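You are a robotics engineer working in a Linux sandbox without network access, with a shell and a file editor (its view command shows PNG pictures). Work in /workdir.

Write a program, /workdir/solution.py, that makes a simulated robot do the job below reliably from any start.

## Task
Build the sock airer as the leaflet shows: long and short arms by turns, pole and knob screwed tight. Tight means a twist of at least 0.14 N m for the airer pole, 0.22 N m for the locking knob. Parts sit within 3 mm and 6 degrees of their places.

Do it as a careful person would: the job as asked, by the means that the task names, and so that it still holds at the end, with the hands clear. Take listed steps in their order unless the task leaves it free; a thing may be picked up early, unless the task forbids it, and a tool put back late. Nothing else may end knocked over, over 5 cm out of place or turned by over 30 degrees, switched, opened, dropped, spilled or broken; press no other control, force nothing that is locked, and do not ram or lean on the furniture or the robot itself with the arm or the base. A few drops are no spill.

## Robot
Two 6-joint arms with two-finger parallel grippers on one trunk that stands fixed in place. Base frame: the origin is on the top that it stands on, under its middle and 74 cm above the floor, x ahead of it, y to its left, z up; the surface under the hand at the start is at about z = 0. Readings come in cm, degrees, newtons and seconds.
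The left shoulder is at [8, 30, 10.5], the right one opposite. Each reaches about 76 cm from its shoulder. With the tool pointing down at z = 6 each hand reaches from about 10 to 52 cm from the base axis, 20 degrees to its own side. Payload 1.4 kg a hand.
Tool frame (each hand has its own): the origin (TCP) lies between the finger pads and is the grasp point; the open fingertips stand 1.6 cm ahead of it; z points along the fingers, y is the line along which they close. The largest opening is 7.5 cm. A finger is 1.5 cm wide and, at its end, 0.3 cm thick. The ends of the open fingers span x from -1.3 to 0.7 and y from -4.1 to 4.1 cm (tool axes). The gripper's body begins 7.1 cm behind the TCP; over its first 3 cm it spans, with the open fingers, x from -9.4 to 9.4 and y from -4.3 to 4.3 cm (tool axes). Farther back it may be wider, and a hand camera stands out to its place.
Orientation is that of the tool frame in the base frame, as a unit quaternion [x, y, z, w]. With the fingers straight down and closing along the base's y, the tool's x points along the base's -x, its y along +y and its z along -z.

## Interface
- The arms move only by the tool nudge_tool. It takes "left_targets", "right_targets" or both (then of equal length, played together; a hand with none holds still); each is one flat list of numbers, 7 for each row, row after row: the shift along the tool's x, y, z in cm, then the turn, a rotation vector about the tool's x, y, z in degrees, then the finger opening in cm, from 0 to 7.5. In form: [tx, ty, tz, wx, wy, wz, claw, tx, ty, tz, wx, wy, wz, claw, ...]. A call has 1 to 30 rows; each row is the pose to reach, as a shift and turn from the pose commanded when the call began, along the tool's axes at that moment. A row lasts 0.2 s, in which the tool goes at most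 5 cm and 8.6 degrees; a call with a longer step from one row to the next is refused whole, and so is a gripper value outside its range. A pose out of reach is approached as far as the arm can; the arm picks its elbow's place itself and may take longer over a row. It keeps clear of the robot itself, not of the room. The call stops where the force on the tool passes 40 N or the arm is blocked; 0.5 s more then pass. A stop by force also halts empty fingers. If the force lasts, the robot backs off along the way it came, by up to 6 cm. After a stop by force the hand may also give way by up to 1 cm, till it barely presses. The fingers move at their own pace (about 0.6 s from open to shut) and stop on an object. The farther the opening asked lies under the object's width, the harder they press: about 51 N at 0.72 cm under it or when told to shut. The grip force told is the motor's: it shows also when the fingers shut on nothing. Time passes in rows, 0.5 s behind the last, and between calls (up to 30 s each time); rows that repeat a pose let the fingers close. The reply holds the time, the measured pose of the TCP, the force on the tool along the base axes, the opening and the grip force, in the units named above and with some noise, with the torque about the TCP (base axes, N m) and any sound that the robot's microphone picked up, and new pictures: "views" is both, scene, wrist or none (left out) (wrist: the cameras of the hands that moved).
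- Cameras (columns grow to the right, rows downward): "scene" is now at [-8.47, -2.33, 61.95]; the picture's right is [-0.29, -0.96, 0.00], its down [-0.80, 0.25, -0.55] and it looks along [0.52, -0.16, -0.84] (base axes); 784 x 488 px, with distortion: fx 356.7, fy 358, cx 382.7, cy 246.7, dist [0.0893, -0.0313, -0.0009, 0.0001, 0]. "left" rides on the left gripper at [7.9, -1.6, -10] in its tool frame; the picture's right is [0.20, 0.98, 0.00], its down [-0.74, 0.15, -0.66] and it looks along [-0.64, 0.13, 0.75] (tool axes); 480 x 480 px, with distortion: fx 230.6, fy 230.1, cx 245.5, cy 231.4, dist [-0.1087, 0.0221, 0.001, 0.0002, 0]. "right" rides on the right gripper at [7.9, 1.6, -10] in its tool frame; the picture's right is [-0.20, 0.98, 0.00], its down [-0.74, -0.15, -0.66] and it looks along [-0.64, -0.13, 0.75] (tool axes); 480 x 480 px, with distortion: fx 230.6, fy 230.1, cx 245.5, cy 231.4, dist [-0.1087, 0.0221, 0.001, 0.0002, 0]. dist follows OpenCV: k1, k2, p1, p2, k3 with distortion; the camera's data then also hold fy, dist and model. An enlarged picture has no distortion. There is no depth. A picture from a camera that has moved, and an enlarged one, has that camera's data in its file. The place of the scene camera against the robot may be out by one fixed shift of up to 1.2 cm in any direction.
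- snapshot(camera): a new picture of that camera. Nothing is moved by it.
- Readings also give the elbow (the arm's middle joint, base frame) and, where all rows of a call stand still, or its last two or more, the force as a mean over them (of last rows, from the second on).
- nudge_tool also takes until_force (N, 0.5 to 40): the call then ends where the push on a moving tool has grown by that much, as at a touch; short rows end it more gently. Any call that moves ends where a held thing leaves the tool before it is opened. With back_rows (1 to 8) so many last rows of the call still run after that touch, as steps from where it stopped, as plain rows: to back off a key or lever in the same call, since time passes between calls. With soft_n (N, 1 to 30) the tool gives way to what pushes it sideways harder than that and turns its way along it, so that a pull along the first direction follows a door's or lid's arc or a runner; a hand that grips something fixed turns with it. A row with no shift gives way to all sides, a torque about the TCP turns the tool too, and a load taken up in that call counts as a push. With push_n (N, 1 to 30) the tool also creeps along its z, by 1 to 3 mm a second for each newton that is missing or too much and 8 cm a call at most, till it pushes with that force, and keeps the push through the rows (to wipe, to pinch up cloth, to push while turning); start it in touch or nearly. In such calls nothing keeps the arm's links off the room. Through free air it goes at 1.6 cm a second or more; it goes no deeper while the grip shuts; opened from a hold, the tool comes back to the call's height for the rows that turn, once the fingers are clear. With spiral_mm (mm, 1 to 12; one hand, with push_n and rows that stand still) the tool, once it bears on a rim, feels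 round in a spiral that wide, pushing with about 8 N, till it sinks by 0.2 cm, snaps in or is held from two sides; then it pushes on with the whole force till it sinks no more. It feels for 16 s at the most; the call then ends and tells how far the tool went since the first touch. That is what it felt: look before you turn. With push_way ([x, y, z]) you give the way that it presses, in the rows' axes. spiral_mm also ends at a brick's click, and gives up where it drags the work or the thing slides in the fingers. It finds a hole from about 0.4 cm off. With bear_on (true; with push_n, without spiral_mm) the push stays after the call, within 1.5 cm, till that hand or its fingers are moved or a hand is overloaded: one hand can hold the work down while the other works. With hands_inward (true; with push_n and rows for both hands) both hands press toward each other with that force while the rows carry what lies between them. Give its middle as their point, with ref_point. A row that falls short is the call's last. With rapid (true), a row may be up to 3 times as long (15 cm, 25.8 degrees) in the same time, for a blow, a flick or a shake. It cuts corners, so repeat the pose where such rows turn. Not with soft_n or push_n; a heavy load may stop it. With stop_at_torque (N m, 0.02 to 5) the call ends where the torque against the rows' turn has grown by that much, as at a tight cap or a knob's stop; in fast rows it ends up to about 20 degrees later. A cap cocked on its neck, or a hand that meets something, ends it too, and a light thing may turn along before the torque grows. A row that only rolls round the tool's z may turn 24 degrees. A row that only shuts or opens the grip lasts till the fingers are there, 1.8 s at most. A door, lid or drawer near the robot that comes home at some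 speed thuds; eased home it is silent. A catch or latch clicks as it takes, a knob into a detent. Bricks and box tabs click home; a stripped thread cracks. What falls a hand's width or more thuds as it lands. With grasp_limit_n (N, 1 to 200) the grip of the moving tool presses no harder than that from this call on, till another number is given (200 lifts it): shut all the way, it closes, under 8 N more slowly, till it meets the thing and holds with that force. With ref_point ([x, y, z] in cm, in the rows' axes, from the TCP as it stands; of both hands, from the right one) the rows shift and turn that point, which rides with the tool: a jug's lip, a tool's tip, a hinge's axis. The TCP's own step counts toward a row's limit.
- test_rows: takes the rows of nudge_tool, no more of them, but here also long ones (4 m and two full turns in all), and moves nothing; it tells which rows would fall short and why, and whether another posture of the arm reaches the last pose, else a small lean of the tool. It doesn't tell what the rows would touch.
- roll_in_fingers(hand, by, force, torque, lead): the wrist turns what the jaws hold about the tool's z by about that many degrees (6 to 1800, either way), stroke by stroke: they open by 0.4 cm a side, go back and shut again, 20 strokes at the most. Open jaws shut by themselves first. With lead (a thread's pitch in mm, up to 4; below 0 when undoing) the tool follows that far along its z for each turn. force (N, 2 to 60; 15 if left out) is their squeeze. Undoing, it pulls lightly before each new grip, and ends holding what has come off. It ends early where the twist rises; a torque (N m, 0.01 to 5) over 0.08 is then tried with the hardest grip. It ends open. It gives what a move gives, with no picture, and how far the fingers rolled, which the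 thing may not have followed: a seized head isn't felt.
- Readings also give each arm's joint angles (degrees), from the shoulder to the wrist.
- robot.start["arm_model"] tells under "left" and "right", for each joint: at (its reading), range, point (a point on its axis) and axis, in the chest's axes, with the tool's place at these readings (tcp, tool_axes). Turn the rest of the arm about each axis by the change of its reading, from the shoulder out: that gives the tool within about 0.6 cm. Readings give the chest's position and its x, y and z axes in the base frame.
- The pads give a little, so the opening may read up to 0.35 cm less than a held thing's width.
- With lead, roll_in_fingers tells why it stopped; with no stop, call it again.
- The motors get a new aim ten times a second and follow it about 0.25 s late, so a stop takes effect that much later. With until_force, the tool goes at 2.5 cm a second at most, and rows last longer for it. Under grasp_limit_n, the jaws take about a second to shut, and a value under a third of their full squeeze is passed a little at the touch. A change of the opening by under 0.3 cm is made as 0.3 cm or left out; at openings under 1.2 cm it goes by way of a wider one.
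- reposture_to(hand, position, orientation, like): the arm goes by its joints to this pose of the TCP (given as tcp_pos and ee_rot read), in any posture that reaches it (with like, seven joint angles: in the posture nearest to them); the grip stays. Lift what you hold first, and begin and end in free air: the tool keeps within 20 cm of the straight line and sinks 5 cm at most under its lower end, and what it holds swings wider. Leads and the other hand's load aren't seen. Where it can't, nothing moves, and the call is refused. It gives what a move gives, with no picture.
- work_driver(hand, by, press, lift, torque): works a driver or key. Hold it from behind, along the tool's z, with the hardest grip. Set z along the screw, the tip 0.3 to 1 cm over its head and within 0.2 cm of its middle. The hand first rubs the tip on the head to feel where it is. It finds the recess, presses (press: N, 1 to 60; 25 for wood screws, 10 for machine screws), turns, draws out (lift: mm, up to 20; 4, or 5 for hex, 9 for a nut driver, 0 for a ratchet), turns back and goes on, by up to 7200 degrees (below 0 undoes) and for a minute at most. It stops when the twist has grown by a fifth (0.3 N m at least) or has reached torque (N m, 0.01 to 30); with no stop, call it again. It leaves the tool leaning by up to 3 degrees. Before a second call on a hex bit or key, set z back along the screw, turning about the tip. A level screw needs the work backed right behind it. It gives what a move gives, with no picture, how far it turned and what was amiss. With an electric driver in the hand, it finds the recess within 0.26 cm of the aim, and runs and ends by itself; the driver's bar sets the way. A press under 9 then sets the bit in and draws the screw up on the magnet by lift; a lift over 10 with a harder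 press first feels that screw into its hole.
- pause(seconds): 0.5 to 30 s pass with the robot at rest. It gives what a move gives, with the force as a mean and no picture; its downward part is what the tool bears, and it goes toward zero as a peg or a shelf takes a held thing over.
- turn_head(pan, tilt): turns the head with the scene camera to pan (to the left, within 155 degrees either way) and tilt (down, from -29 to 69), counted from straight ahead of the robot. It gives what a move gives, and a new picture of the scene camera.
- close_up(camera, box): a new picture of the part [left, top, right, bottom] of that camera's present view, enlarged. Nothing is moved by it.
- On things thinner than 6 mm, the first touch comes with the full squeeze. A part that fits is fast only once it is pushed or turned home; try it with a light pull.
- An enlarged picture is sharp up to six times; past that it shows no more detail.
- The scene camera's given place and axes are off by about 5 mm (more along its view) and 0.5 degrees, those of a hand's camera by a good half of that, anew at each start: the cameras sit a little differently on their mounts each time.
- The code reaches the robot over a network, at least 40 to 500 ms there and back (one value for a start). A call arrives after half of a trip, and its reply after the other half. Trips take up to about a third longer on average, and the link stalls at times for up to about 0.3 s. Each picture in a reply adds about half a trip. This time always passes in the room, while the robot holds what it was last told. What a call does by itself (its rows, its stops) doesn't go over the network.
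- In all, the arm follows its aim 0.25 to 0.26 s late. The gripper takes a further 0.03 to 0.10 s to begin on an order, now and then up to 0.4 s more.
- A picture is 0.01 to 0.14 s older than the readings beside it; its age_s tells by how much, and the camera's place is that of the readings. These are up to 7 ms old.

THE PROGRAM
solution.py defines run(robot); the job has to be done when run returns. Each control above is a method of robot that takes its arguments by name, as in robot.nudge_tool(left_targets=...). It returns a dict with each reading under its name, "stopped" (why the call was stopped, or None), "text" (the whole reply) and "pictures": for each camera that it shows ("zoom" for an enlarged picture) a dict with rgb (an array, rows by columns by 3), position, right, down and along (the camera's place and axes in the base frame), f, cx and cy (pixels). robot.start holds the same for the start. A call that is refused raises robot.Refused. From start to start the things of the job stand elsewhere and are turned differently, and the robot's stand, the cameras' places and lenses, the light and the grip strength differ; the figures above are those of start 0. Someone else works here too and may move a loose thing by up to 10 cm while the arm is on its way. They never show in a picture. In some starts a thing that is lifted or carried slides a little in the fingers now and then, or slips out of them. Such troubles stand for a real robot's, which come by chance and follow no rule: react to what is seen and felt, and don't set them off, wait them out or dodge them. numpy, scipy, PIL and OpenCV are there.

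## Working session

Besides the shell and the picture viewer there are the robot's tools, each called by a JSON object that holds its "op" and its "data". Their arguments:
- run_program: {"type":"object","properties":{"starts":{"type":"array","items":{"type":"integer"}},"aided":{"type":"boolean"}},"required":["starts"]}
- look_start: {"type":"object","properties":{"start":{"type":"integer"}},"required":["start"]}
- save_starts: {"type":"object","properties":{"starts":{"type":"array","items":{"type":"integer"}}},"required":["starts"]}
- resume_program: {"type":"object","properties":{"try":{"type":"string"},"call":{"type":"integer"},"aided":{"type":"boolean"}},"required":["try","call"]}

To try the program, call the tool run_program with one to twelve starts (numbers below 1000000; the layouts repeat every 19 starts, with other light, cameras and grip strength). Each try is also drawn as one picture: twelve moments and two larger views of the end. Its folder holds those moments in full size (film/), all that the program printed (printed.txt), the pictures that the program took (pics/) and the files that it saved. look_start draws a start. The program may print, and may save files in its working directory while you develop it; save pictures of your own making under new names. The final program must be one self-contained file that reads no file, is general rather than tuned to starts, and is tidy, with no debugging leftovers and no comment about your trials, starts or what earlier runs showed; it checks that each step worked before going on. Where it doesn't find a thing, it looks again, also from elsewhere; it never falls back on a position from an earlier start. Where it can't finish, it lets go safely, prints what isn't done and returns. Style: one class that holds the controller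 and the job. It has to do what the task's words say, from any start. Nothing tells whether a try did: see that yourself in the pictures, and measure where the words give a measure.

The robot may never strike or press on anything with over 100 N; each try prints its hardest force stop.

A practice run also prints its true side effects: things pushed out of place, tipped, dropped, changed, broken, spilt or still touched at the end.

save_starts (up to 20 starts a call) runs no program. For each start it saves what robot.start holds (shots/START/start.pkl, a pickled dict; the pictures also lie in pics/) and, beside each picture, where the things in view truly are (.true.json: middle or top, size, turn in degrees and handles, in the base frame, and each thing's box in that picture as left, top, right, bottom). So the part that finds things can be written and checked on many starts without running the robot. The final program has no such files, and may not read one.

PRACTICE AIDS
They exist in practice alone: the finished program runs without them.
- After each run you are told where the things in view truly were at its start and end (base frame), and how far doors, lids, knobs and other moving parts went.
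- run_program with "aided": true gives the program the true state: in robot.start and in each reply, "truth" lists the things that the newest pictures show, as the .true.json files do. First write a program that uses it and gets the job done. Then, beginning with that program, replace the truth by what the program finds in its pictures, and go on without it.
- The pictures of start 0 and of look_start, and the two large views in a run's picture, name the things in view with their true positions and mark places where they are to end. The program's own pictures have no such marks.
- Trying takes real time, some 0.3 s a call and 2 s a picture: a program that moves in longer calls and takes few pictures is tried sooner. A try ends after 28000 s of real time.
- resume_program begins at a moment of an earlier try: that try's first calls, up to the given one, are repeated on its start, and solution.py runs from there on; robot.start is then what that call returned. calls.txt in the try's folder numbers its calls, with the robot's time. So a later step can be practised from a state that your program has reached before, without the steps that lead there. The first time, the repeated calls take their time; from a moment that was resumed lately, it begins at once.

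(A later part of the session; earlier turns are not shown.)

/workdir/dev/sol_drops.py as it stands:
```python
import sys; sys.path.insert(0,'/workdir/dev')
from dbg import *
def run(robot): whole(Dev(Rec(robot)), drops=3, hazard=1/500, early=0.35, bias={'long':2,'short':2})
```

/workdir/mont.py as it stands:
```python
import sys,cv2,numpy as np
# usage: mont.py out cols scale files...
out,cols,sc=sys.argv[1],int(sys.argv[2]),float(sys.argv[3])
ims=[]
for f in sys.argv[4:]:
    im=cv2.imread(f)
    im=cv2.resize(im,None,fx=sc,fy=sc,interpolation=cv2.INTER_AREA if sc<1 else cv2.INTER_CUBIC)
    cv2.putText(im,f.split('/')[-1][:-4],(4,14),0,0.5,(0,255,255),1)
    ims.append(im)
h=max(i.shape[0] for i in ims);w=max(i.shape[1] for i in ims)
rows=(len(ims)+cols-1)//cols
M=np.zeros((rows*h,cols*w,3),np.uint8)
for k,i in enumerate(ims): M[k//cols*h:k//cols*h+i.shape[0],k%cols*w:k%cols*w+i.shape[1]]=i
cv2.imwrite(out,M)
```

{"op": "run_program", "data": {"starts": [164,165,166,167,168,169,170,171,172,173,174,175], "aided": true}}

```text
start 164: the program ran to its end; ended at 1155 s after 788 calls; force stops 0; side effects: none; picture: runs/035_start164/film.png
truly, at the start (base frame, cm): airer hub middle [45.9, 9.9, 1.6], turned 0.0 degrees; long airer arm middle [24.4, 12.6, 3.0], turned 0.0 degrees; long airer arm middle [24.4, 8.2, 3.0], turned 0.0 degrees; long airer arm middle [24.4, 3.8, 3.0], turned 0.0 degrees; long airer arm middle [24.4, -0.6, 3.0], turned 0.0 degrees; short airer arm middle [22.6, -45.4, 3.0], turned 0.0 degrees; short airer arm middle [22.6, -49.8, 3.0], turned 0.0 degrees; short airer arm middle [22.6, -54.2, 3.0], turned 0.0 degrees; short airer arm middle [22.6, -58.6, 3.0], turned 0.0 degrees; hub cover middle [32.1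, 18.4, 0.7], turned 169.0 degrees; airer pole middle [42.5, -60.5, 10.4], turned -90.0 degrees; locking knob middle [33.6, -39.7, 1.6], turned -121.0 degrees; leaflet middle [53.6, -20.2, 13.3], turned -98.0 degrees; airer foot middle [28.0, -23.0, 2.3], turned -90.0 degrees
truly, at the end (base frame, cm): airer hub middle [28.0, -23.0, 18.0], turned 61.0 degrees; long airer arm middle [32.1, -15.7, 18.6], turned 60.0 degrees; long airer arm middle [35.3, -27.1, 18.6], turned -30.0 degrees; long airer arm middle [23.6, -30.2, 18.6], turned -122.0 degrees; long airer arm middle [20.8, -18.7, 18.6], turned 149.0 degrees; short airer arm middle [26.2, -16.6, 18.6], turned 105.0 degrees; short airer arm middle [21.5, -24.6, 18.6], turned -167.0 degrees; short airer arm middle [29.6, -29.4, 18.6], turned -76.0 degrees; short airer arm middle [34.4, -21.2, 18.6], turned 16.0 degrees; hub cover middle [28.0, -23.0, 20.4], turned 99.0 degrees; airer pole middle [28.0, -23.0, 12.8], turned 19.0 degrees; locking knob middle [28.0, -23.0, 22.6], turned -176.0 degrees
The pole took a twist of 0.28 N m.
Setback: injected drop.
Setback: injected drop.
Setback: injected drop.
The knob took a twist of 0.43 N m.
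The airer is built.
real 2178 cpu 209

start 165: the program ran to its end; ended at 1299 s after 778 calls; force stops 0; side effects: none; picture: runs/035_start165/film.png
truly, at the start (base frame, cm): airer hub middle [23.0, 27.2, 1.6], turned 173.0 degrees; long airer arm middle [29.4, 17.6, 3.0], turned 0.0 degrees; long airer arm middle [29.4, 13.2, 3.0], turned 0.0 degrees; long airer arm middle [29.4, 8.8, 3.0], turned 0.0 degrees; long airer arm middle [29.4, 4.4, 3.0], turned 0.0 degrees; short airer arm middle [27.6, -40.4, 3.0], turned 0.0 degrees; short airer arm middle [27.6, -44.8, 3.0], turned 0.0 degrees; short airer arm middle [27.6, -49.2, 3.0], turned 0.0 degrees; short airer arm middle [27.6, -53.6, 3.0], turned 0.0 degrees; hub cover middle [41.8, -3.2, 0.7], turned -14.0 degrees; airer pole middle [47.5, -55.5, 10.4], turned -90.0 degrees; locking knob middle [34.0, -43.5, 1.5], turned 55.0 degrees; airer foot middle [33.0, -18.0, 2.3], turned -90.0 degrees
truly, at the end (base frame, cm): airer hub middle [33.0, -18.0, 18.0], turned -20.0 degrees; long airer arm middle [36.1, -10.2, 18.6], turned 69.0 degrees; long airer arm middle [40.8, -21.1, 18.6], turned -21.0 degrees; long airer arm middle [30.0, -25.9, 18.6], turned -111.0 degrees; long airer arm middle [25.2, -15.0, 18.6], turned 159.0 degrees; short airer arm middle [30.4, -12.0, 18.6], turned 113.0 degrees; short airer arm middle [26.9, -20.7, 18.6], turned -156.0 degrees; short airer arm middle [35.7, -24.1, 18.6], turned -66.0 degrees; short airer arm middle [39.1, -15.3, 18.6], turned 24.0 degrees; hub cover middle [33.0, -18.0, 20.4], turned -42.0 degrees; airer pole middle [33.0, -18.0, 12.8], turned 13.0 degrees; locking knob middle [33.0, -18.0, 22.6], turned 47.0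 degrees
The pole took a twist of 0.32 N m.
Setback: injected drop.
Setback: injected drop.
Setback: injected drop.
The knob took a twist of 0.42 N m.
The airer is built.
real 2206 cpu 229

start 166: the program ran to its end; ended at 1432 s after 912 calls; force stops 0; side effects: none; picture: runs/035_start166/film.png
truly, at the start (base frame, cm): airer hub middle [42.4, 6.5, 1.6], turned -67.0 degrees; long airer arm middle [29.4, 17.6, 3.0], turned 0.0 degrees; long airer arm middle [29.4, 13.2, 3.0], turned 0.0 degrees; long airer arm middle [29.4, 8.8, 3.0], turned 0.0 degrees; long airer arm middle [29.4, 4.4, 3.0], turned 0.0 degrees; short airer arm middle [27.6, -40.4, 3.0], turned 0.0 degrees; short airer arm middle [27.6, -44.8, 3.0], turned 0.0 degrees; short airer arm middle [27.6, -49.2, 3.0], turned 0.0 degrees; short airer arm middle [27.6, -53.6, 3.0], turned 0.0 degrees; hub cover middle [35.0, 27.2, 0.7], turned -168.0 degrees; airer pole middle [47.5, -55.5, 10.4], turned -90.0 degrees; locking knob middle [39.0, -34.8, 1.6], turned -172.0 degrees; airer foot middle [33.0, -18.0, 2.3], turned -90.0 degrees
truly, at the end (base frame, cm): airer hub middle [32.9, -18.0, 18.0], turned 21.0 degrees; long airer arm middle [36.5, -10.5, 18.6], turned 64.0 degrees; long airer arm middle [40.4, -21.7, 18.6], turned -26.0 degrees; long airer arm middle [29.2, -25.6, 18.6], turned -116.0 degrees; long airer arm middle [25.3, -14.4, 18.6], turned 154.0 degrees; short airer arm middle [30.7, -11.7, 18.6], turned 109.0 degrees; short airer arm middle [26.6, -20.2, 18.6], turned -161.0 degrees; short airer arm middle [35.1, -24.3, 18.6], turned -71.0 degrees; short airer arm middle [39.2, -15.8, 18.6], turned 19.0 degrees; hub cover middle [32.9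, -18.0, 20.4], turned 160.0 degrees; airer pole middle [32.9, -18.0, 12.8], turned 59.0 degrees; locking knob middle [32.9, -18.0, 22.6], turned 55.0 degrees
Setback: injected drop.
The pole took a twist of 0.34 N m.
Setback: injected drop.
The short 3 isn't where it was seen.
The short 3 has to be taken another way.
Setback: the short 3 can't be got into the right hold.
Setback: injected drop.
The knob has to be taken another way.
The knob has to be taken another way.
Setback: the knob can't be got into the right hold.
The knob took a twist of 0.47 N m.
The airer is built.
real 2517 cpu 286

start 167: the program ran to its end; ended at 1268 s after 818 calls; force stops 0; side effects: none; picture: runs/035_start167/film.png
truly, at the start (base frame, cm): airer hub middle [32.6, 19.8, 1.6], turned -153.0 degrees; long airer arm middle [24.4, 12.6, 3.0], turned 0.0 degrees; long airer arm middle [24.4, 8.2, 3.0], turned 0.0 degrees; long airer arm middle [24.4, 3.8, 3.0], turned 0.0 degrees; long airer arm middle [24.4, -0.6, 3.0], turned 0.0 degrees; short airer arm middle [22.6, -45.4, 3.0], turned 0.0 degrees; short airer arm middle [22.6, -49.8, 3.0], turned 0.0 degrees; short airer arm middle [22.6, -54.2, 3.0], turned 0.0 degrees; short airer arm middle [22.6, -58.6, 3.0], turned 0.0 degrees; hub cover middle [33.5, -9.0, 0.7], turned -15.0 degrees; airer pole middle [42.5, -60.5, 10.4], turned -90.0 degrees; locking knob middle [35.4, -39.0, 1.6], turned 8.0 degrees; airer foot middle [28.0, -23.0, 2.3], turned -90.0 degrees; leaflet middle [58.2, -17.0, 13.3], turned -88.0 degrees
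truly, at the end (base frame, cm): airer hub middle [27.8, -23.0, 18.0], turned -120.0 degrees; long airer arm middle [32.1, -15.8, 18.6], turned 59.0 degrees; long airer arm middle [35.0, -27.3, 18.6], turned -31.0 degrees; long airer arm middle [23.5, -30.2, 18.6], turned -121.0 degrees; long airer arm middle [20.6, -18.7, 18.6], turned 149.0 degrees; short airer arm middle [26.2, -16.5, 18.6], turned 104.0 degrees; short airer arm middle [21.4, -24.6, 18.6], turned -166.0 degrees; short airer arm middle [29.4, -29.4, 18.6], turned -76.0 degrees; short airer arm middle [34.3, -21.4, 18.6], turned 14.0 degrees; hub cover middle [27.9, -23.0, 20.4], turned -141.0 degrees; airer pole middle [27.9, -23.0, 12.8], turned 22.0 degrees; locking knob middle [27.9, -23.0, 22.6], turned -43.0 degrees
Setback: injected drop.
Setback: injected drop.
The pole took a twist of 0.29 N m.
The short 4 has to be taken another way.
The short 2 isn't where it was seen.
The cover has to be taken another way.
Setback: injected drop.
The knob took a twist of 0.44 N m.
The airer is built.
real 2247 cpu 249

start 168: the program ran to its end; ended at 1471 s after 895 calls; force stops 1, the hardest at 41 N; side effects: none; picture: runs/035_start168/film.png
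truly, at the start (base frame, cm): airer hub middle [42.6, 14.6, 1.6], turned 119.0 degrees; long airer arm middle [29.4, 7.6, 3.0], turned 0.0 degrees; long airer arm middle [29.4, 3.2, 3.0], turned 0.0 degrees; long airer arm middle [29.4, -1.2, 3.0], turned 0.0 degrees; long airer arm middle [29.4, -5.6, 3.0], turned 0.0 degrees; short airer arm middle [27.6, -50.4, 3.0], turned 0.0 degrees; short airer arm middle [27.6, -54.8, 3.0], turned 0.0 degrees; short airer arm middle [27.6, -59.2, 3.0], turned 0.0 degrees; short airer arm middle [27.6, -63.6, 3.0], turned 0.0 degrees; hub cover middle [42.6, -13.9, 0.7], turned 1.0 degrees; airer pole middle [47.5, -65.5, 10.4], turned -90.0 degrees; locking knob middle [38.8, -40.6, 1.6], turned 152.0 degrees; airer foot middle [33.0, -28.0, 2.3], turned -90.0 degrees; leaflet middle [63.3, -29.0, 13.3], turned -91.0 degrees
truly, at the end (base frame, cm): airer hub middle [32.7, -28.0, 18.0], turned 137.0 degrees; long airer arm middle [38.5, -22.0, 18.6], turned 46.0 degrees; long airer arm middle [38.6, -33.9, 18.6], turned -45.0 degrees; long airer arm middle [26.8, -34.0, 18.6], turned -135.0 degrees; long airer arm middle [26.7, -22.1, 18.6], turned 135.0 degrees; short airer arm middle [32.6, -21.4, 18.6], turned 90.0 degrees; short airer arm middle [26.0, -28.0, 18.6], turned 180.0 degrees; short airer arm middle [32.7, -34.6, 18.6], turned -90.0 degrees; short airer arm middle [39.3, -27.9, 18.6], turned 0.0 degrees; hub cover middle [32.7, -28.0, 20.4], turned 24.0 degrees; airer pole middle [32.7, -28.0, 12.8], turned -11.0 degrees; locking knob middle [32.7, -28.0, 22.6], turned 61.0 degrees
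Setback: injected drop.
Setback: injected drop.
The pole took a twist of 0.29 N m.
Setback: injected drop.
Setback: the right hand missed the short 2.
Setback: the right hand missed the short 2.
Setback: the right hand missed the short 2.
Setback: the right hand missed the short 2.
Setback: the right arm was stopped in row 3 (right hand): the force on the tool passed its limit at 41 N (the 
The knob took a twist of 0.47 N m.
The airer is built.
real 2365 cpu 235

start 169: the program ran to its end; ended at 1275 s after 841 calls; force stops 1, the hardest at 40 N; side effects: none; picture: runs/035_start169/film.png
truly, at the start (base frame, cm): airer hub middle [42.5, 2.9, 1.6], turned 158.0 degrees; long airer arm middle [29.4, 7.6, 3.0], turned 0.0 degrees; long airer arm middle [29.4, 3.2, 3.0], turned 0.0 degrees; long airer arm middle [29.4, -1.2, 3.0], turned 0.0 degrees; long airer arm middle [29.4, -5.6, 3.0], turned 0.0 degrees; short airer arm middle [27.6, -50.4, 3.0], turned 0.0 degrees; short airer arm middle [27.6, -54.8, 3.0], turned 0.0 degrees; short airer arm middle [27.6, -59.2, 3.0], turned 0.0 degrees; short airer arm middle [27.6, -63.6, 3.0], turned 0.0 degrees; hub cover middle [15.9, -11.3, 0.7], turned -68.0 degrees; airer pole middle [47.5, -65.5, 10.4], turned -90.0 degrees; locking knob middle [49.1, -48.7, 2.6], turned -5.0 degrees; airer foot middle [33.0, -28.0, 2.3], turned -90.0 degrees; leaflet middle [63.6, -20.9, 13.3], turned -90.0 degrees
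truly, at the end (base frame, cm): airer hub middle [32.9, -28.0, 18.0], turned -131.0 degrees; long airer arm middle [38.5, -21.8, 18.6], turned 48.0 degrees; long airer arm middle [39.1, -33.7, 18.6], turned -43.0 degrees; long airer arm middle [27.2, -34.2, 18.6], turned -133.0 degrees; long airer arm middle [26.7, -22.4, 18.6], turned 138.0 degrees; short airer arm middle [32.6, -21.4, 18.6], turned 93.0 degrees; short airer arm middle [26.2, -28.3, 18.6], turned -178.0 degrees; short airer arm middle [33.2, -34.6, 18.6], turned -88.0 degrees; short airer arm middle [39.5, -27.7, 18.6], turned 2.0 degrees; hub cover middle [32.9, -28.0, 20.4], turned -116.0 degrees; airer pole middle [32.9, -28.0, 12.8], turned -70.0 degrees; locking knob middle [32.9, -28.0, 22.6], turned -10.0 degrees
Setback: injected drop.
Setback: the right arm was stopped in row 13 (right hand): the force on the tool passed its limit at 40 N (the
Setback: injected drop.
The pole took a twist of 0.29 N m.
Setback: injected drop.
The short 1 isn't where it was seen.
The short 1 has to be taken another way.
The knob took a twist of 0.47 N m.
The airer is built.
real 2273 cpu 256

start 170: the program ran to its end; ended at 1713 s after 899 calls; force stops 0; side effects: none; picture: runs/035_start170/film.png
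truly, at the start (base frame, cm): airer hub middle [60.2, 15.3, 1.6], turned 158.0 degrees; long airer arm middle [29.4, 17.6, 3.0], turned 0.0 degrees; long airer arm middle [29.4, 13.2, 3.0], turned 0.0 degrees; long airer arm middle [29.4, 8.8, 3.0], turned 0.0 degrees; long airer arm middle [29.4, 4.4, 3.0], turned 0.0 degrees; short airer arm middle [27.6, -40.4, 3.0], turned 0.0 degrees; short airer arm middle [27.6, -44.8, 3.0], turned 0.0 degrees; short airer arm middle [27.6, -49.2, 3.0], turned 0.0 degrees; short airer arm middle [27.6, -53.6, 3.0], turned 0.0 degrees; hub cover middle [44.1, 9.4, 0.7], turned -135.0 degrees; airer pole middle [47.5, -55.5, 10.4], turned -90.0 degrees; locking knob middle [49.9, -30.8, 1.6], turned 153.0 degrees; airer foot middle [33.0, -18.0, 2.3], turned -90.0 degrees
truly, at the end (base frame, cm): airer hub middle [32.8, -18.0, 18.0], turned -162.0 degrees; long airer arm middle [36.8, -10.6, 18.6], turned 61.0 degrees; long airer arm middle [40.1, -22.0, 18.6], turned -29.0 degrees; long airer arm middle [28.7, -25.3, 18.6], turned -119.0 degrees; long airer arm middle [25.4, -13.9, 18.6], turned 151.0 degrees; short airer arm middle [31.0, -11.6, 18.6], turned 106.0 degrees; short airer arm middle [26.4, -19.8, 18.6], turned -164.0 degrees; short airer arm middle [34.6, -24.4, 18.6], turned -74.0 degrees; short airer arm middle [39.2, -16.1, 18.6], turned 16.0 degrees; hub cover middle [32.9, -18.0, 20.4], turned 172.0 degrees; airer pole middle [32.8, -18.0, 12.8], turned 67.0 degrees; locking knob middle [32.8, -18.0, 22.6], turned 114.0 degrees
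Setback: injected drop.
The pole took a twist of 0.29 N m.
Setback: injected drop.
Setback: injected drop.
The knob took a twist of 0.42 N m.
The airer is built.
real 2625 cpu 248

start 171: the program ran to its end; ended at 1519 s after 891 calls; force stops 0; side effects: none; picture: runs/035_start171/film.png
truly, at the start (base frame, cm): airer hub middle [59.9, 8.7, 1.6], turned 8.0 degrees; long airer arm middle [29.4, 17.6, 3.0], turned 0.0 degrees; long airer arm middle [29.4, 13.2, 3.0], turned 0.0 degrees; long airer arm middle [29.4, 8.8, 3.0], turned 0.0 degrees; long airer arm middle [29.4, 4.4, 3.0], turned 0.0 degrees; short airer arm middle [27.6, -40.4, 3.0], turned 0.0 degrees; short airer arm middle [27.6, -44.8, 3.0], turned 0.0 degrees; short airer arm middle [27.6, -49.2, 3.0], turned 0.0 degrees; short airer arm middle [27.6, -53.6, 3.0], turned 0.0 degrees; hub cover middle [42.6, -1.2, 0.7], turned -16.0 degrees; airer pole middle [47.5, -55.5, 10.4], turned -90.0 degrees; locking knob middle [38.8, -34.1, 1.6], turned -72.0 degrees; airer foot middle [33.0, -18.0, 2.3], turned -90.0 degrees
truly, at the end (base frame, cm): airer hub middle [32.9, -18.0, 18.0], turned 18.0 degrees; long airer arm middle [36.9, -10.6, 18.6], turned 62.0 degrees; long airer arm middle [40.3, -22.0, 18.6], turned -29.0 degrees; long airer arm middle [28.9, -25.4, 18.6], turned -119.0 degrees; long airer arm middle [25.5, -14.0, 18.6], turned 152.0 degrees; short airer arm middle [31.0, -11.7, 18.6], turned 106.0 degrees; short airer arm middle [26.6, -19.9, 18.6], turned -163.0 degrees; short airer arm middle [34.8, -24.4, 18.6], turned -74.0 degrees; short airer arm middle [39.3, -16.1, 18.6], turned 17.0 degrees; hub cover middle [33.0, -18.0,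 20.4], turned -81.0 degrees; airer pole middle [32.9, -18.0, 12.8], turned 44.0 degrees; locking knob middle [32.9, -18.0, 22.6], turned -154.0 degrees
Setback: injected drop.
Setback: the right arm was stopped in row 4 (right hand): the held thing left the tool; the commanded pose is 
The pole took a twist of 0.32 N m.
Setback: injected drop.
Setback: injected drop.
The knob took a twist of 0.46 N m.
The airer is built.
real 2522 cpu 274

start 172: the program ran to its end; ended at 770 s after 331 calls; force stops 0; side effects: airer long is still touched; picture: runs/035_start172/film.png
truly, at the start (base frame, cm): airer hub middle [32.0, 27.7, 1.6], turned 15.0 degrees; long airer arm middle [29.4, 17.6, 3.0], turned 0.0 degrees; long airer arm middle [29.4, 13.2, 3.0], turned 0.0 degrees; long airer arm middle [29.4, 8.8, 3.0], turned 0.0 degrees; long airer arm middle [29.4, 4.4, 3.0], turned 0.0 degrees; short airer arm middle [27.6, -40.4, 3.0], turned 0.0 degrees; short airer arm middle [27.6, -44.8, 3.0], turned 0.0 degrees; short airer arm middle [27.6, -49.2, 3.0], turned 0.0 degrees; short airer arm middle [27.6, -53.6, 3.0], turned 0.0 degrees; hub cover middle [53.0, 1.6, 0.7], turned 59.0 degrees; airer pole middle [47.5, -55.5, 10.4], turned -90.0 degrees; locking knob middle [43.0, -31.9, 1.6], turned 154.0 degrees; airer foot middle [33.0, -18.0, 2.3], turned -90.0 degrees; leaflet middle [63.4, -27.7, 13.3], turned -85.0 degrees
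truly, at the end (base frame, cm): airer hub middle [8.8, -64.1, 1.6], turned 98.0 degrees; long airer arm middle [29.4, 17.6, 3.0], turned 0.0 degrees; long airer arm middle [29.4, 13.2, 3.0], turned 0.0 degrees; long airer arm middle [29.4, 8.8, 3.0], turned 0.0 degrees; long airer arm middle [-10.6, -67.8, 15.6], turned -115.0 degrees; short airer arm middle [27.6, -40.4, 3.0], turned 0.0 degrees; short airer arm middle [27.6, -44.8, 3.0], turned 0.0 degrees; short airer arm middle [27.6, -49.2, 3.0], turned 0.0 degrees; short airer arm middle [27.6, -53.6, 3.0], turned 0.0 degrees; hub cover middle [53.0, 1.6, 0.7], turned 59.0 degrees; airer pole middle [41.0, -28.8, 13.3], turned -11.0 degrees; locking knob middle [51.9, -24.3, 1.6], turned 127.0 degrees
The pole took a twist of 0.28 N m.
Setback: injected drop.
Setback: the long 4 doesn't go home.
Setback: the hub is nowhere to be seen.
nd norm(self.offset(name)[:2]) < 1.5:
                                   ~~~~~~~~~~~^^^^^^
  File "/workdir/dev/airer.py", line 1586, in offset
    return apply(inv(self.seats[name]) @ self.relation(name, how.base)[0], how.tip) - how.tip
                                         ~~~~~~~~~~~~~^^^^^^^^^^^^^^^^
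  File "/workdir/dev/airer.py", line 779, in relation
    (part, part_twists), (eye, eye_twists) = self.frame(name), self.frame(viewer)
                                                               ~~~~~~~~~~^^^^^^^^
  File "/workdir/dev/airer.py", line 768, in frame
    before, twists = self.frame(self.parts[name].parent)
                                ~~~~~~~~~~^^^^^^
KeyError: 'hub'

real 1693 cpu 370

start 173: the program ran to its end; ended at 1882 s after 971 calls; force stops 0; side effects: none; picture: runs/035_start173/film.png
truly, at the start (base frame, cm): airer hub middle [44.3, 13.8, 1.6], turned -62.0 degrees; long airer arm middle [29.4, 17.6, 3.0], turned 0.0 degrees; long airer arm middle [29.4, 13.2, 3.0], turned 0.0 degrees; long airer arm middle [29.4, 8.8, 3.0], turned 0.0 degrees; long airer arm middle [29.4, 4.4, 3.0], turned 0.0 degrees; short airer arm middle [27.6, -40.4, 3.0], turned 0.0 degrees; short airer arm middle [27.6, -44.8, 3.0], turned 0.0 degrees; short airer arm middle [27.6, -49.2, 3.0], turned 0.0 degrees; short airer arm middle [27.6, -53.6, 3.0], turned 0.0 degrees; hub cover middle [39.7, 27.4, 0.7], turned -124.0 degrees; airer pole middle [47.5, -55.5, 10.4], turned -90.0 degrees; locking knob middle [50.9, -43.9, 2.6], turned 172.0 degrees; airer foot middle [33.0, -18.0, 2.3], turned -90.0 degrees
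truly, at the end (base frame, cm): airer hub middle [33.0, -18.0, 18.0], turned -21.0 degrees; long airer arm middle [36.1, -10.2, 18.4], turned 69.0 degrees; long airer arm middle [40.8, -21.1, 18.4], turned -21.0 degrees; long airer arm middle [29.9, -25.8, 18.4], turned -111.0 degrees; long airer arm middle [25.2, -14.9, 18.4], turned 159.0 degrees; short airer arm middle [30.3, -11.9, 18.5], turned 114.0 degrees; short airer arm middle [26.9, -20.7, 18.5], turned -156.0 degrees; short airer arm middle [35.7, -24.1, 18.5], turned -66.0 degrees; short airer arm middle [39.1, -15.3, 18.5], turned 24.0 degrees; hub cover middle [33.0, -18.0, 20.5], turned 80.0 degrees; airer pole middle [33.0, -18.0, 12.8], turned -49.0 degrees; locking knob middle [63.8, -58.4, 1.6], turned -150.0 degrees
Setback: injected drop.
Setback: injected drop.
The pole took a twist of 0.33 N m.
The short 4 isn't where it was seen.
Setback: the left hand missed the short 4.
Setback: injected drop.
Setback: neither hand can take the knob.
The knob has to be taken another way.
Setback: neither hand can take the knob.
The knob has to be taken another way.
Setback: neither hand can take the knob.
The knob has to be taken another way.
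Setback: neither hand can take the knob.
The knob has to be taken another way.
Setback: neither hand can take the knob.
The knob has to be taken another way.
The knob has to be taken another way.
Setback: neither hand can take the knob.
The knob has to be taken another way.
The knob has to be taken another way.
Setback: neither hand can take the knob.
The knob isn't where it was seen.
Setback: neither hand can take the knob.
The knob has to be taken another way.
Setback: neither hand can take the knob.
Not fitted: knob.
real 3036 cpu 775

start 174: the program ran to its end; ended at 1344 s after 877 calls; force stops 0; side effects: none; picture: runs/035_start174/film.png
truly, at the start (base frame, cm): airer hub middle [43.6, 17.6, 1.6], turned 95.0 degrees; long airer arm middle [29.4, 17.6, 3.0], turned 0.0 degrees; long airer arm middle [29.4, 13.2, 3.0], turned 0.0 degrees; long airer arm middle [29.4, 8.8, 3.0], turned 0.0 degrees; long airer arm middle [29.4, 4.4, 3.0], turned 0.0 degrees; short airer arm middle [27.6, -40.4, 3.0], turned 0.0 degrees; short airer arm middle [27.6, -44.8, 3.0], turned 0.0 degrees; short airer arm middle [27.6, -49.2, 3.0], turned 0.0 degrees; short airer arm middle [27.6, -53.6, 3.0], turned 0.0 degrees; hub cover middle [37.1, -4.0, 0.7], turned 50.0 degrees; airer pole middle [47.5, -55.5, 10.4], turned -90.0 degrees; locking knob middle [52.7, -41.3, 1.6], turned 107.0 degrees; airer foot middle [33.0, -18.0, 2.3], turned -90.0 degrees
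truly, at the end (base frame, cm): airer hub middle [32.9, -18.0, 18.0], turned 156.0 degrees; long airer arm middle [36.5, -10.4, 18.6], turned 65.0 degrees; long airer arm middle [40.5, -21.6, 18.6], turned -26.0 degrees; long airer arm middle [29.3, -25.5, 18.6], turned -116.0 degrees; long airer arm middle [25.3, -14.4, 18.6], turned 154.0 degrees; short airer arm middle [26.7, -20.2, 18.6], turned -161.0 degrees; short airer arm middle [30.7, -11.7, 18.6], turned 109.0 degrees; short airer arm middle [35.1, -24.2, 18.6], turned -71.0 degrees; short airer arm middle [39.2, -15.8, 18.6], turned 19.0 degrees; hub cover middle [33.0, -18.0, 20.4], turned 79.0 degrees; airer pole middle [33.0, -18.0, 12.8], turned 13.0 degrees; locking knob middle [33.0, -18.0, 22.6], turned 97.0 degrees
The pole took a twist of 0.28 N m.
Setback: injected drop.
Setback: injected drop.
Setback: injected drop.
Setback: the right hand missed the short 1.
Setback: the short 1 doesn't stand as it was set down.
The knob took a twist of 0.43 N m.
The airer is built.
real 2297 cpu 241

start 175: the program ran to its end; ended at 1172 s after 733 calls; force stops 0; side effects: none; picture: runs/035_start175/film.png
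truly, at the start (base frame, cm): airer hub middle [43.2, 9.7, 1.6], turned 16.0 degrees; long airer arm middle [29.4, 17.6, 3.0], turned 0.0 degrees; long airer arm middle [29.4, 13.2, 3.0], turned 0.0 degrees; long airer arm middle [29.4, 8.8, 3.0], turned 0.0 degrees; long airer arm middle [29.4, 4.4, 3.0], turned 0.0 degrees; short airer arm middle [27.6, -40.4, 3.0], turned 0.0 degrees; short airer arm middle [27.6, -44.8, 3.0], turned 0.0 degrees; short airer arm middle [27.6, -49.2, 3.0], turned 0.0 degrees; short airer arm middle [27.6, -53.6, 3.0], turned 0.0 degrees; hub cover middle [32.6, 26.0, 0.7], turned 126.0 degrees; airer pole middle [47.5, -55.5, 10.4], turned -90.0 degrees; locking knob middle [50.1, -38.3, 2.6], turned 86.0 degrees; airer foot middle [33.0, -18.0, 2.3], turned -90.0 degrees
truly, at the end (base frame, cm): airer hub middle [32.8, -18.0, 18.0], turned -171.0 degrees; long airer arm middle [41.1, -16.7, 18.4], turned 9.0 degrees; long airer arm middle [31.4, -9.7, 18.4], turned 99.0 degrees; long airer arm middle [24.5, -19.3, 18.4], turned -171.0 degrees; long airer arm middle [34.1, -26.3, 18.4], turned -81.0 degrees; short airer arm middle [15.4, -21.9, 0.5], turned 32.0 degrees; short airer arm middle [27.6, -44.8, 3.0], turned 0.0 degrees; short airer arm middle [27.6, -49.2, 3.0], turned 0.0 degrees; short airer arm middle [27.6, -53.6, 3.0], turned 0.0 degrees; hub cover middle [32.6, 26.0, 0.7], turned 126.0 degrees; airer pole middle [32.8, -18.0, 12.8], turned 7.0 degrees; locking knob middle [50.1, -38.3, 2.6], turned 86.0 degrees
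Setback: the right arm was stopped in row 7 (right hand): the held thing left the tool; the commanded pose is 
The pole took a twist of 0.27 N m.
Setback: injected drop.
The long 2 has to be taken another way.
The long 2 isn't where it was seen.
Setback: injected drop.
The long 3 has to be taken another way.
Setback: the left arm was stopped in row 29 (left hand): the held thing left the tool; the commanded pose is n
Setback: neither hand can take the short 1.
Setback: neither hand can take the short 1.
Setback: neither hand can take the short 1.
Setback: neither hand can take the short 1.
Setback: neither hand can take the short 1.
Setback: neither hand can take the short 1.
Setback: neither hand can take the short 1.
Setback: neither hand can take the short 1.
Setback: neither hand can take the short 1.
Not fitted: short 1, short 2, short 3, short 4, cover, knob.
real 2087 cpu 367
```

```bash
cd /workdir; cp solution.py dev/sol_drops.py; cp dev/fallback_024.py solution.py; cd runs; grep -E "^(--|!!|==|PRINT|   TRUE|   missing)" 035_start172/dev.txt | grep -v -E "checkpoint|None$" | cut -c1-150 | head -40
```

```text
-- pick pole right from None mid [ 47.2 -55.3  10.5] lean 0 low 1.1 x [ 1. -0. -0.] hold [ 0.  0. 12.] tilt 35 proper
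PRINT The pole took a twist of 0.28 N m.
PRINT The pole is fitted.
-- pick hub left from None mid [31.4 27.6  1.6] lean 0 low 0.0 x [ 0.97  0.25 -0.  ] hold [-0.1  0.   2.3] tilt 10 
-- stand left hub True
-- pick hub right from None mid [16.1 11.7  1.6] lean 0 low 0.0 x [ 0.69 -0.73 -0.  ] hold [ 0.2 -0.2  2.3] tilt 30 proper
!! INJECT drop hub mid [26.6  1.1 16.1] lean 1 low 14.5 x [ 0.26 -0.97  0.01]
PRINT Setback: injected drop.
== RECOVER injected drop
-- turn_over long 1 scene 0.85 -> 0.85 mid [29.  17.5  3. ] lean 0 low 1.1 x [1. 0. 0.]
-- turn_over long 3 scene 0.84 -> 0.84 mid [29.  13.1  3. ] lean 0 low 1.1 x [1. 0. 0.]
-- turn_over hub scene 0.72 -> 0.72 mid [ 23.9 -10.1   1.6] lean 0 low 0.0 x [ 0.97 -0.25  0.  ]
-- identify hub scene: mid [ 23.9 -10.1   1.6] lean 0 low 0.0 x [ 0.97 -0.25  0.  ]
   TRUE airer hub [24.1, -10.0, 1.6] 165.0 180 [0.0, 3.2]
   TRUE hub cover [53.0, 1.6, 0.7] 59.0 0 [0.0, 1.3]
   missing [] done 1
-- pick hub right from None mid [ 23.9 -10.1   1.6] lean 0 low 0.0 x [ 0.97 -0.25  0.  ] hold [-0.4  0.   2.3] tilt 35 proper
PRINT The hub is fitted.
-- pick long 4 right from None mid [29.1  4.3  3. ] lean 0 low 1.1 x [1. 0. 0.] hold [ 4.5  0.  -0.1] tilt 30 proper
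PRINT Setback: the long 4 doesn't go home.
== RECOVER the long 4 doesn't go home
-- turn_over long 4 scene 0.79 -> 0.79 mid [ 37.1 -11.2  20.9] lean 3 low 19.4 x [ 0.55  0.83 -0.06]
-- turn_over long 1 scene 0.84 -> 0.84 mid [29.1 17.5  3.1] lean 1 low 1.1 x [ 1.   -0.    0.01]
-- turn_over knob scene 0.00 -> 0.00 mid [ 42.8 -31.9   1.6] lean 0 low 0.0 x [0.94 0.34 0.  ]
-- turn_over knob scene 0.82 -> 0.82 mid [ 51.4 -24.4   1.5] lean 179 low -0.0 x [-0.99  0.13 -0.01]
-- identify knob scene: mid [ 51.4 -24.4   1.5] lean 179 low -0.0 x [-0.99  0.13 -0.01]
   TRUE airer hub [-5.9, -60.4, 16.2] 19.0 148 [12.9, 19.6]
   TRUE locking knob [51.9, -24.3, 1.6] 127.0 180 [0.0, 3.1]
   missing ['hub'] done 1
PRINT Setback: the hub is nowhere to be seen.
== RECOVER the hub is nowhere to be seen
```

```bash
cd /workdir/runs; awk '/INJECT/{f=1} f' 035_start172/dev.txt | grep -E "hub|long ?4|RECOVER" | grep -v -E "checkpoint|None$" | cut -c1-140 | head -48
```

```text
!! INJECT drop hub mid [26.6  1.1 16.1] lean 1 low 14.5 x [ 0.26 -0.97  0.01]
== RECOVER injected drop
[156] fit scene x6.1 hub:0.15 sur 1.7
[157] fit scene x6.0 hub:0.19 sur 2.8
[158] fit scene x5.6 hub:0.15 sur 2.4
[164] fit scene x4.9 long4:0.86 sur 0.4
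[172] fit scene x6.0 hub:97.09 sur 0.0
[172] fit scene x6.0 hub:0.72 sur 0.0
-- turn_over hub scene 0.72 -> 0.72 mid [ 23.9 -10.1   1.6] lean 0 low 0.0 x [ 0.97 -0.25  0.  ]
-- identify hub scene: mid [ 23.9 -10.1   1.6] lean 0 low 0.0 x [ 0.97 -0.25  0.  ]
   TRUE airer hub [24.1, -10.0, 1.6] 165.0 180 [0.0, 3.2]
   TRUE hub cover [53.0, 1.6, 0.7] 59.0 0 [0.0, 1.3]
-- pick hub right from None mid [ 23.9 -10.1   1.6] lean 0 low 0.0 x [ 0.97 -0.25  0.  ] hold [-0.4  0.   2.3] tilt 35 proper
[176] fit right x4.1 hub:0.74 sur 0.4
[177] fit right x2.8 hub:0.74 sur 0.2
[179] fit right x3.4 hub:0.71 sur 1.2
[180] fit right x2.3 hub:0.74 sur 0.1
[181] at hub right dev [ 0.01  0.03 -0.05] [-0.2 -0.4 -0.1] sd 0.13 F[-0.2, 0.5, 1.6] Tz -0.02 o7.29 g0.2 
[182] shut hub right dev [0.09 0.02 0.05] [-0.3 -0.4 -0.2] sd 0.13 F[-0.8, -2.0, -0.2] Tz -0.02 o5.67 g32.3 
[184] fit right x2.7 hub:0.70 sur 0.9
[185] fit right x2.3 hub:0.74 sur 0.8
[186] fit right x1.7 hub:0.73 sur 0.5
[186] held hub right dev [ 0.1  -0.    0.08] [-0.3 -0.6 -0.4] sd 0.09 F[1.3, -1.0, -3.6] Tz 0.04 o5.67 g32.8 
[188] fit right x2.7 hub:0.67 sur 0.4
[189] fit right x2.3 hub:0.71 sur 0.4
[190] fit right x1.7 hub:0.40 sur 1.4
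[190] held hub right dev [ 0.1  -0.01  0.08] [-0.4 -0.7 -0.4] sd 0.09 F[-2.1, -1.3, -4.6] Tz -0.02 o5.67 g32.8 
[191] fit right x2.1 hub:0.69 pole:0.77 sur 1.4
[191] watch hub off [-0.1  -0.28  7.4 ] [ 0.3 -1.  -0.7] sd 0.06 F[-2.1, -1.3, -4.6] Tz -0.02 o5.67 g32.8 
[194] fit right x2.5 hub:0.72 pole:0.91 sur 2.6
[194] fit scene x6.0 hub:0.65 pole:0.96 sur 2.0
[194] watch hub off [-0.17 -0.03  5.19] [-0.2  1.1 -0. ] sd 0.02 F[0.6, 0.4, 2.1] Tz -0.03 o5.67 g32.7 
[196] crept hub off [0.01 0.04 4.69] [0.1 0.  0.3] sd 0.04 F[2.8, -0.2, 3.2] Tz 0.03 o5.67 g32.6 
[199] fit right x2.7 hub:0.69 pole:0.89 sur 2.3
[199] fit scene x6.0 hub:0.65 pole:0.95 sur 2.2
[199] watch hub off [-0.    0.04  4.  ] [-0.2  0.1  0.2] sd 0.02 F[1.7, 1.2, 3.2] Tz -0.04 o5.67 g32.9 
[202] fit right x3.9 hub:0.70 pole:0.93 sur 1.2
[202] fit scene x6.1 hub:0.63 pole:0.91 sur 2.2
[202] watch hub off [0.01 0.04 0.09] [-0.2  0.   0.4] sd 0.03 F[1.7, 1.3, 5.3] Tz 0.05 o5.67 g32.8 
[206] fit right x4.8 hub:0.70 pole:1.00 sur 0.8
[206] fit scene x6.1 hub:0.64 pole:0.96 sur 1.4
[206] watch hub off [0.02 0.03 0.04] [ 0.  -0.3  1. ] sd 0.03 F[0.2, -2.1, -3.1] Tz 0.06 o7.48 g0.0 
PRINT The hub is fitted.
-- pick long 4 right from None mid [29.1  4.3  3. ] lean 0 low 1.1 x [1. 0. 0.] hold [ 4.5  0.  -0.1] tilt 30 proper
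[209] fit right x2.9 long4:0.82 sur 1.8
[211] fit right x2.4 long4:0.88 sur 2.2
[212] at long 4 right dev [ 0.   -0.01  0.12] [-0.3 -0.1  0.4] sd 0.10 F[-1.1, 0.5, 2.4] Tz -0.07 o2.6 g0.2 
[213] shut long 4 right dev [0.08 0.05 0.2 ] [-0.3 -0.1  0. ] sd 0.10 F[-1.0, -0.6, 2.3] Tz 0.01 o0.82 g39.9 
```

```bash
cd /workdir/runs/035_start172; ls img | grep -E "^0(172|177|180|206|006|007|008)" | tr '\n' ' '; python /workdir/mont.py /tmp/m.png 3 1.0 img/0172_zoom.png img/0176_zoom.png img/0206_zoom.png ov/0172.jpg ov/0176.jpg $(grep -m1 -E "fit right x[0-9.]+ hub" dev.txt | sed 's/^\[\([0-9]*\)\].*/\1/' | xargs printf "img/%04d_zoom.png")
```

```text
0006_zoom.png 0007_zoom.png 0008_zoom.png 0172_zoom.png 0177_zoom.png 0180_zoom.png 0206_zoom.png 
```

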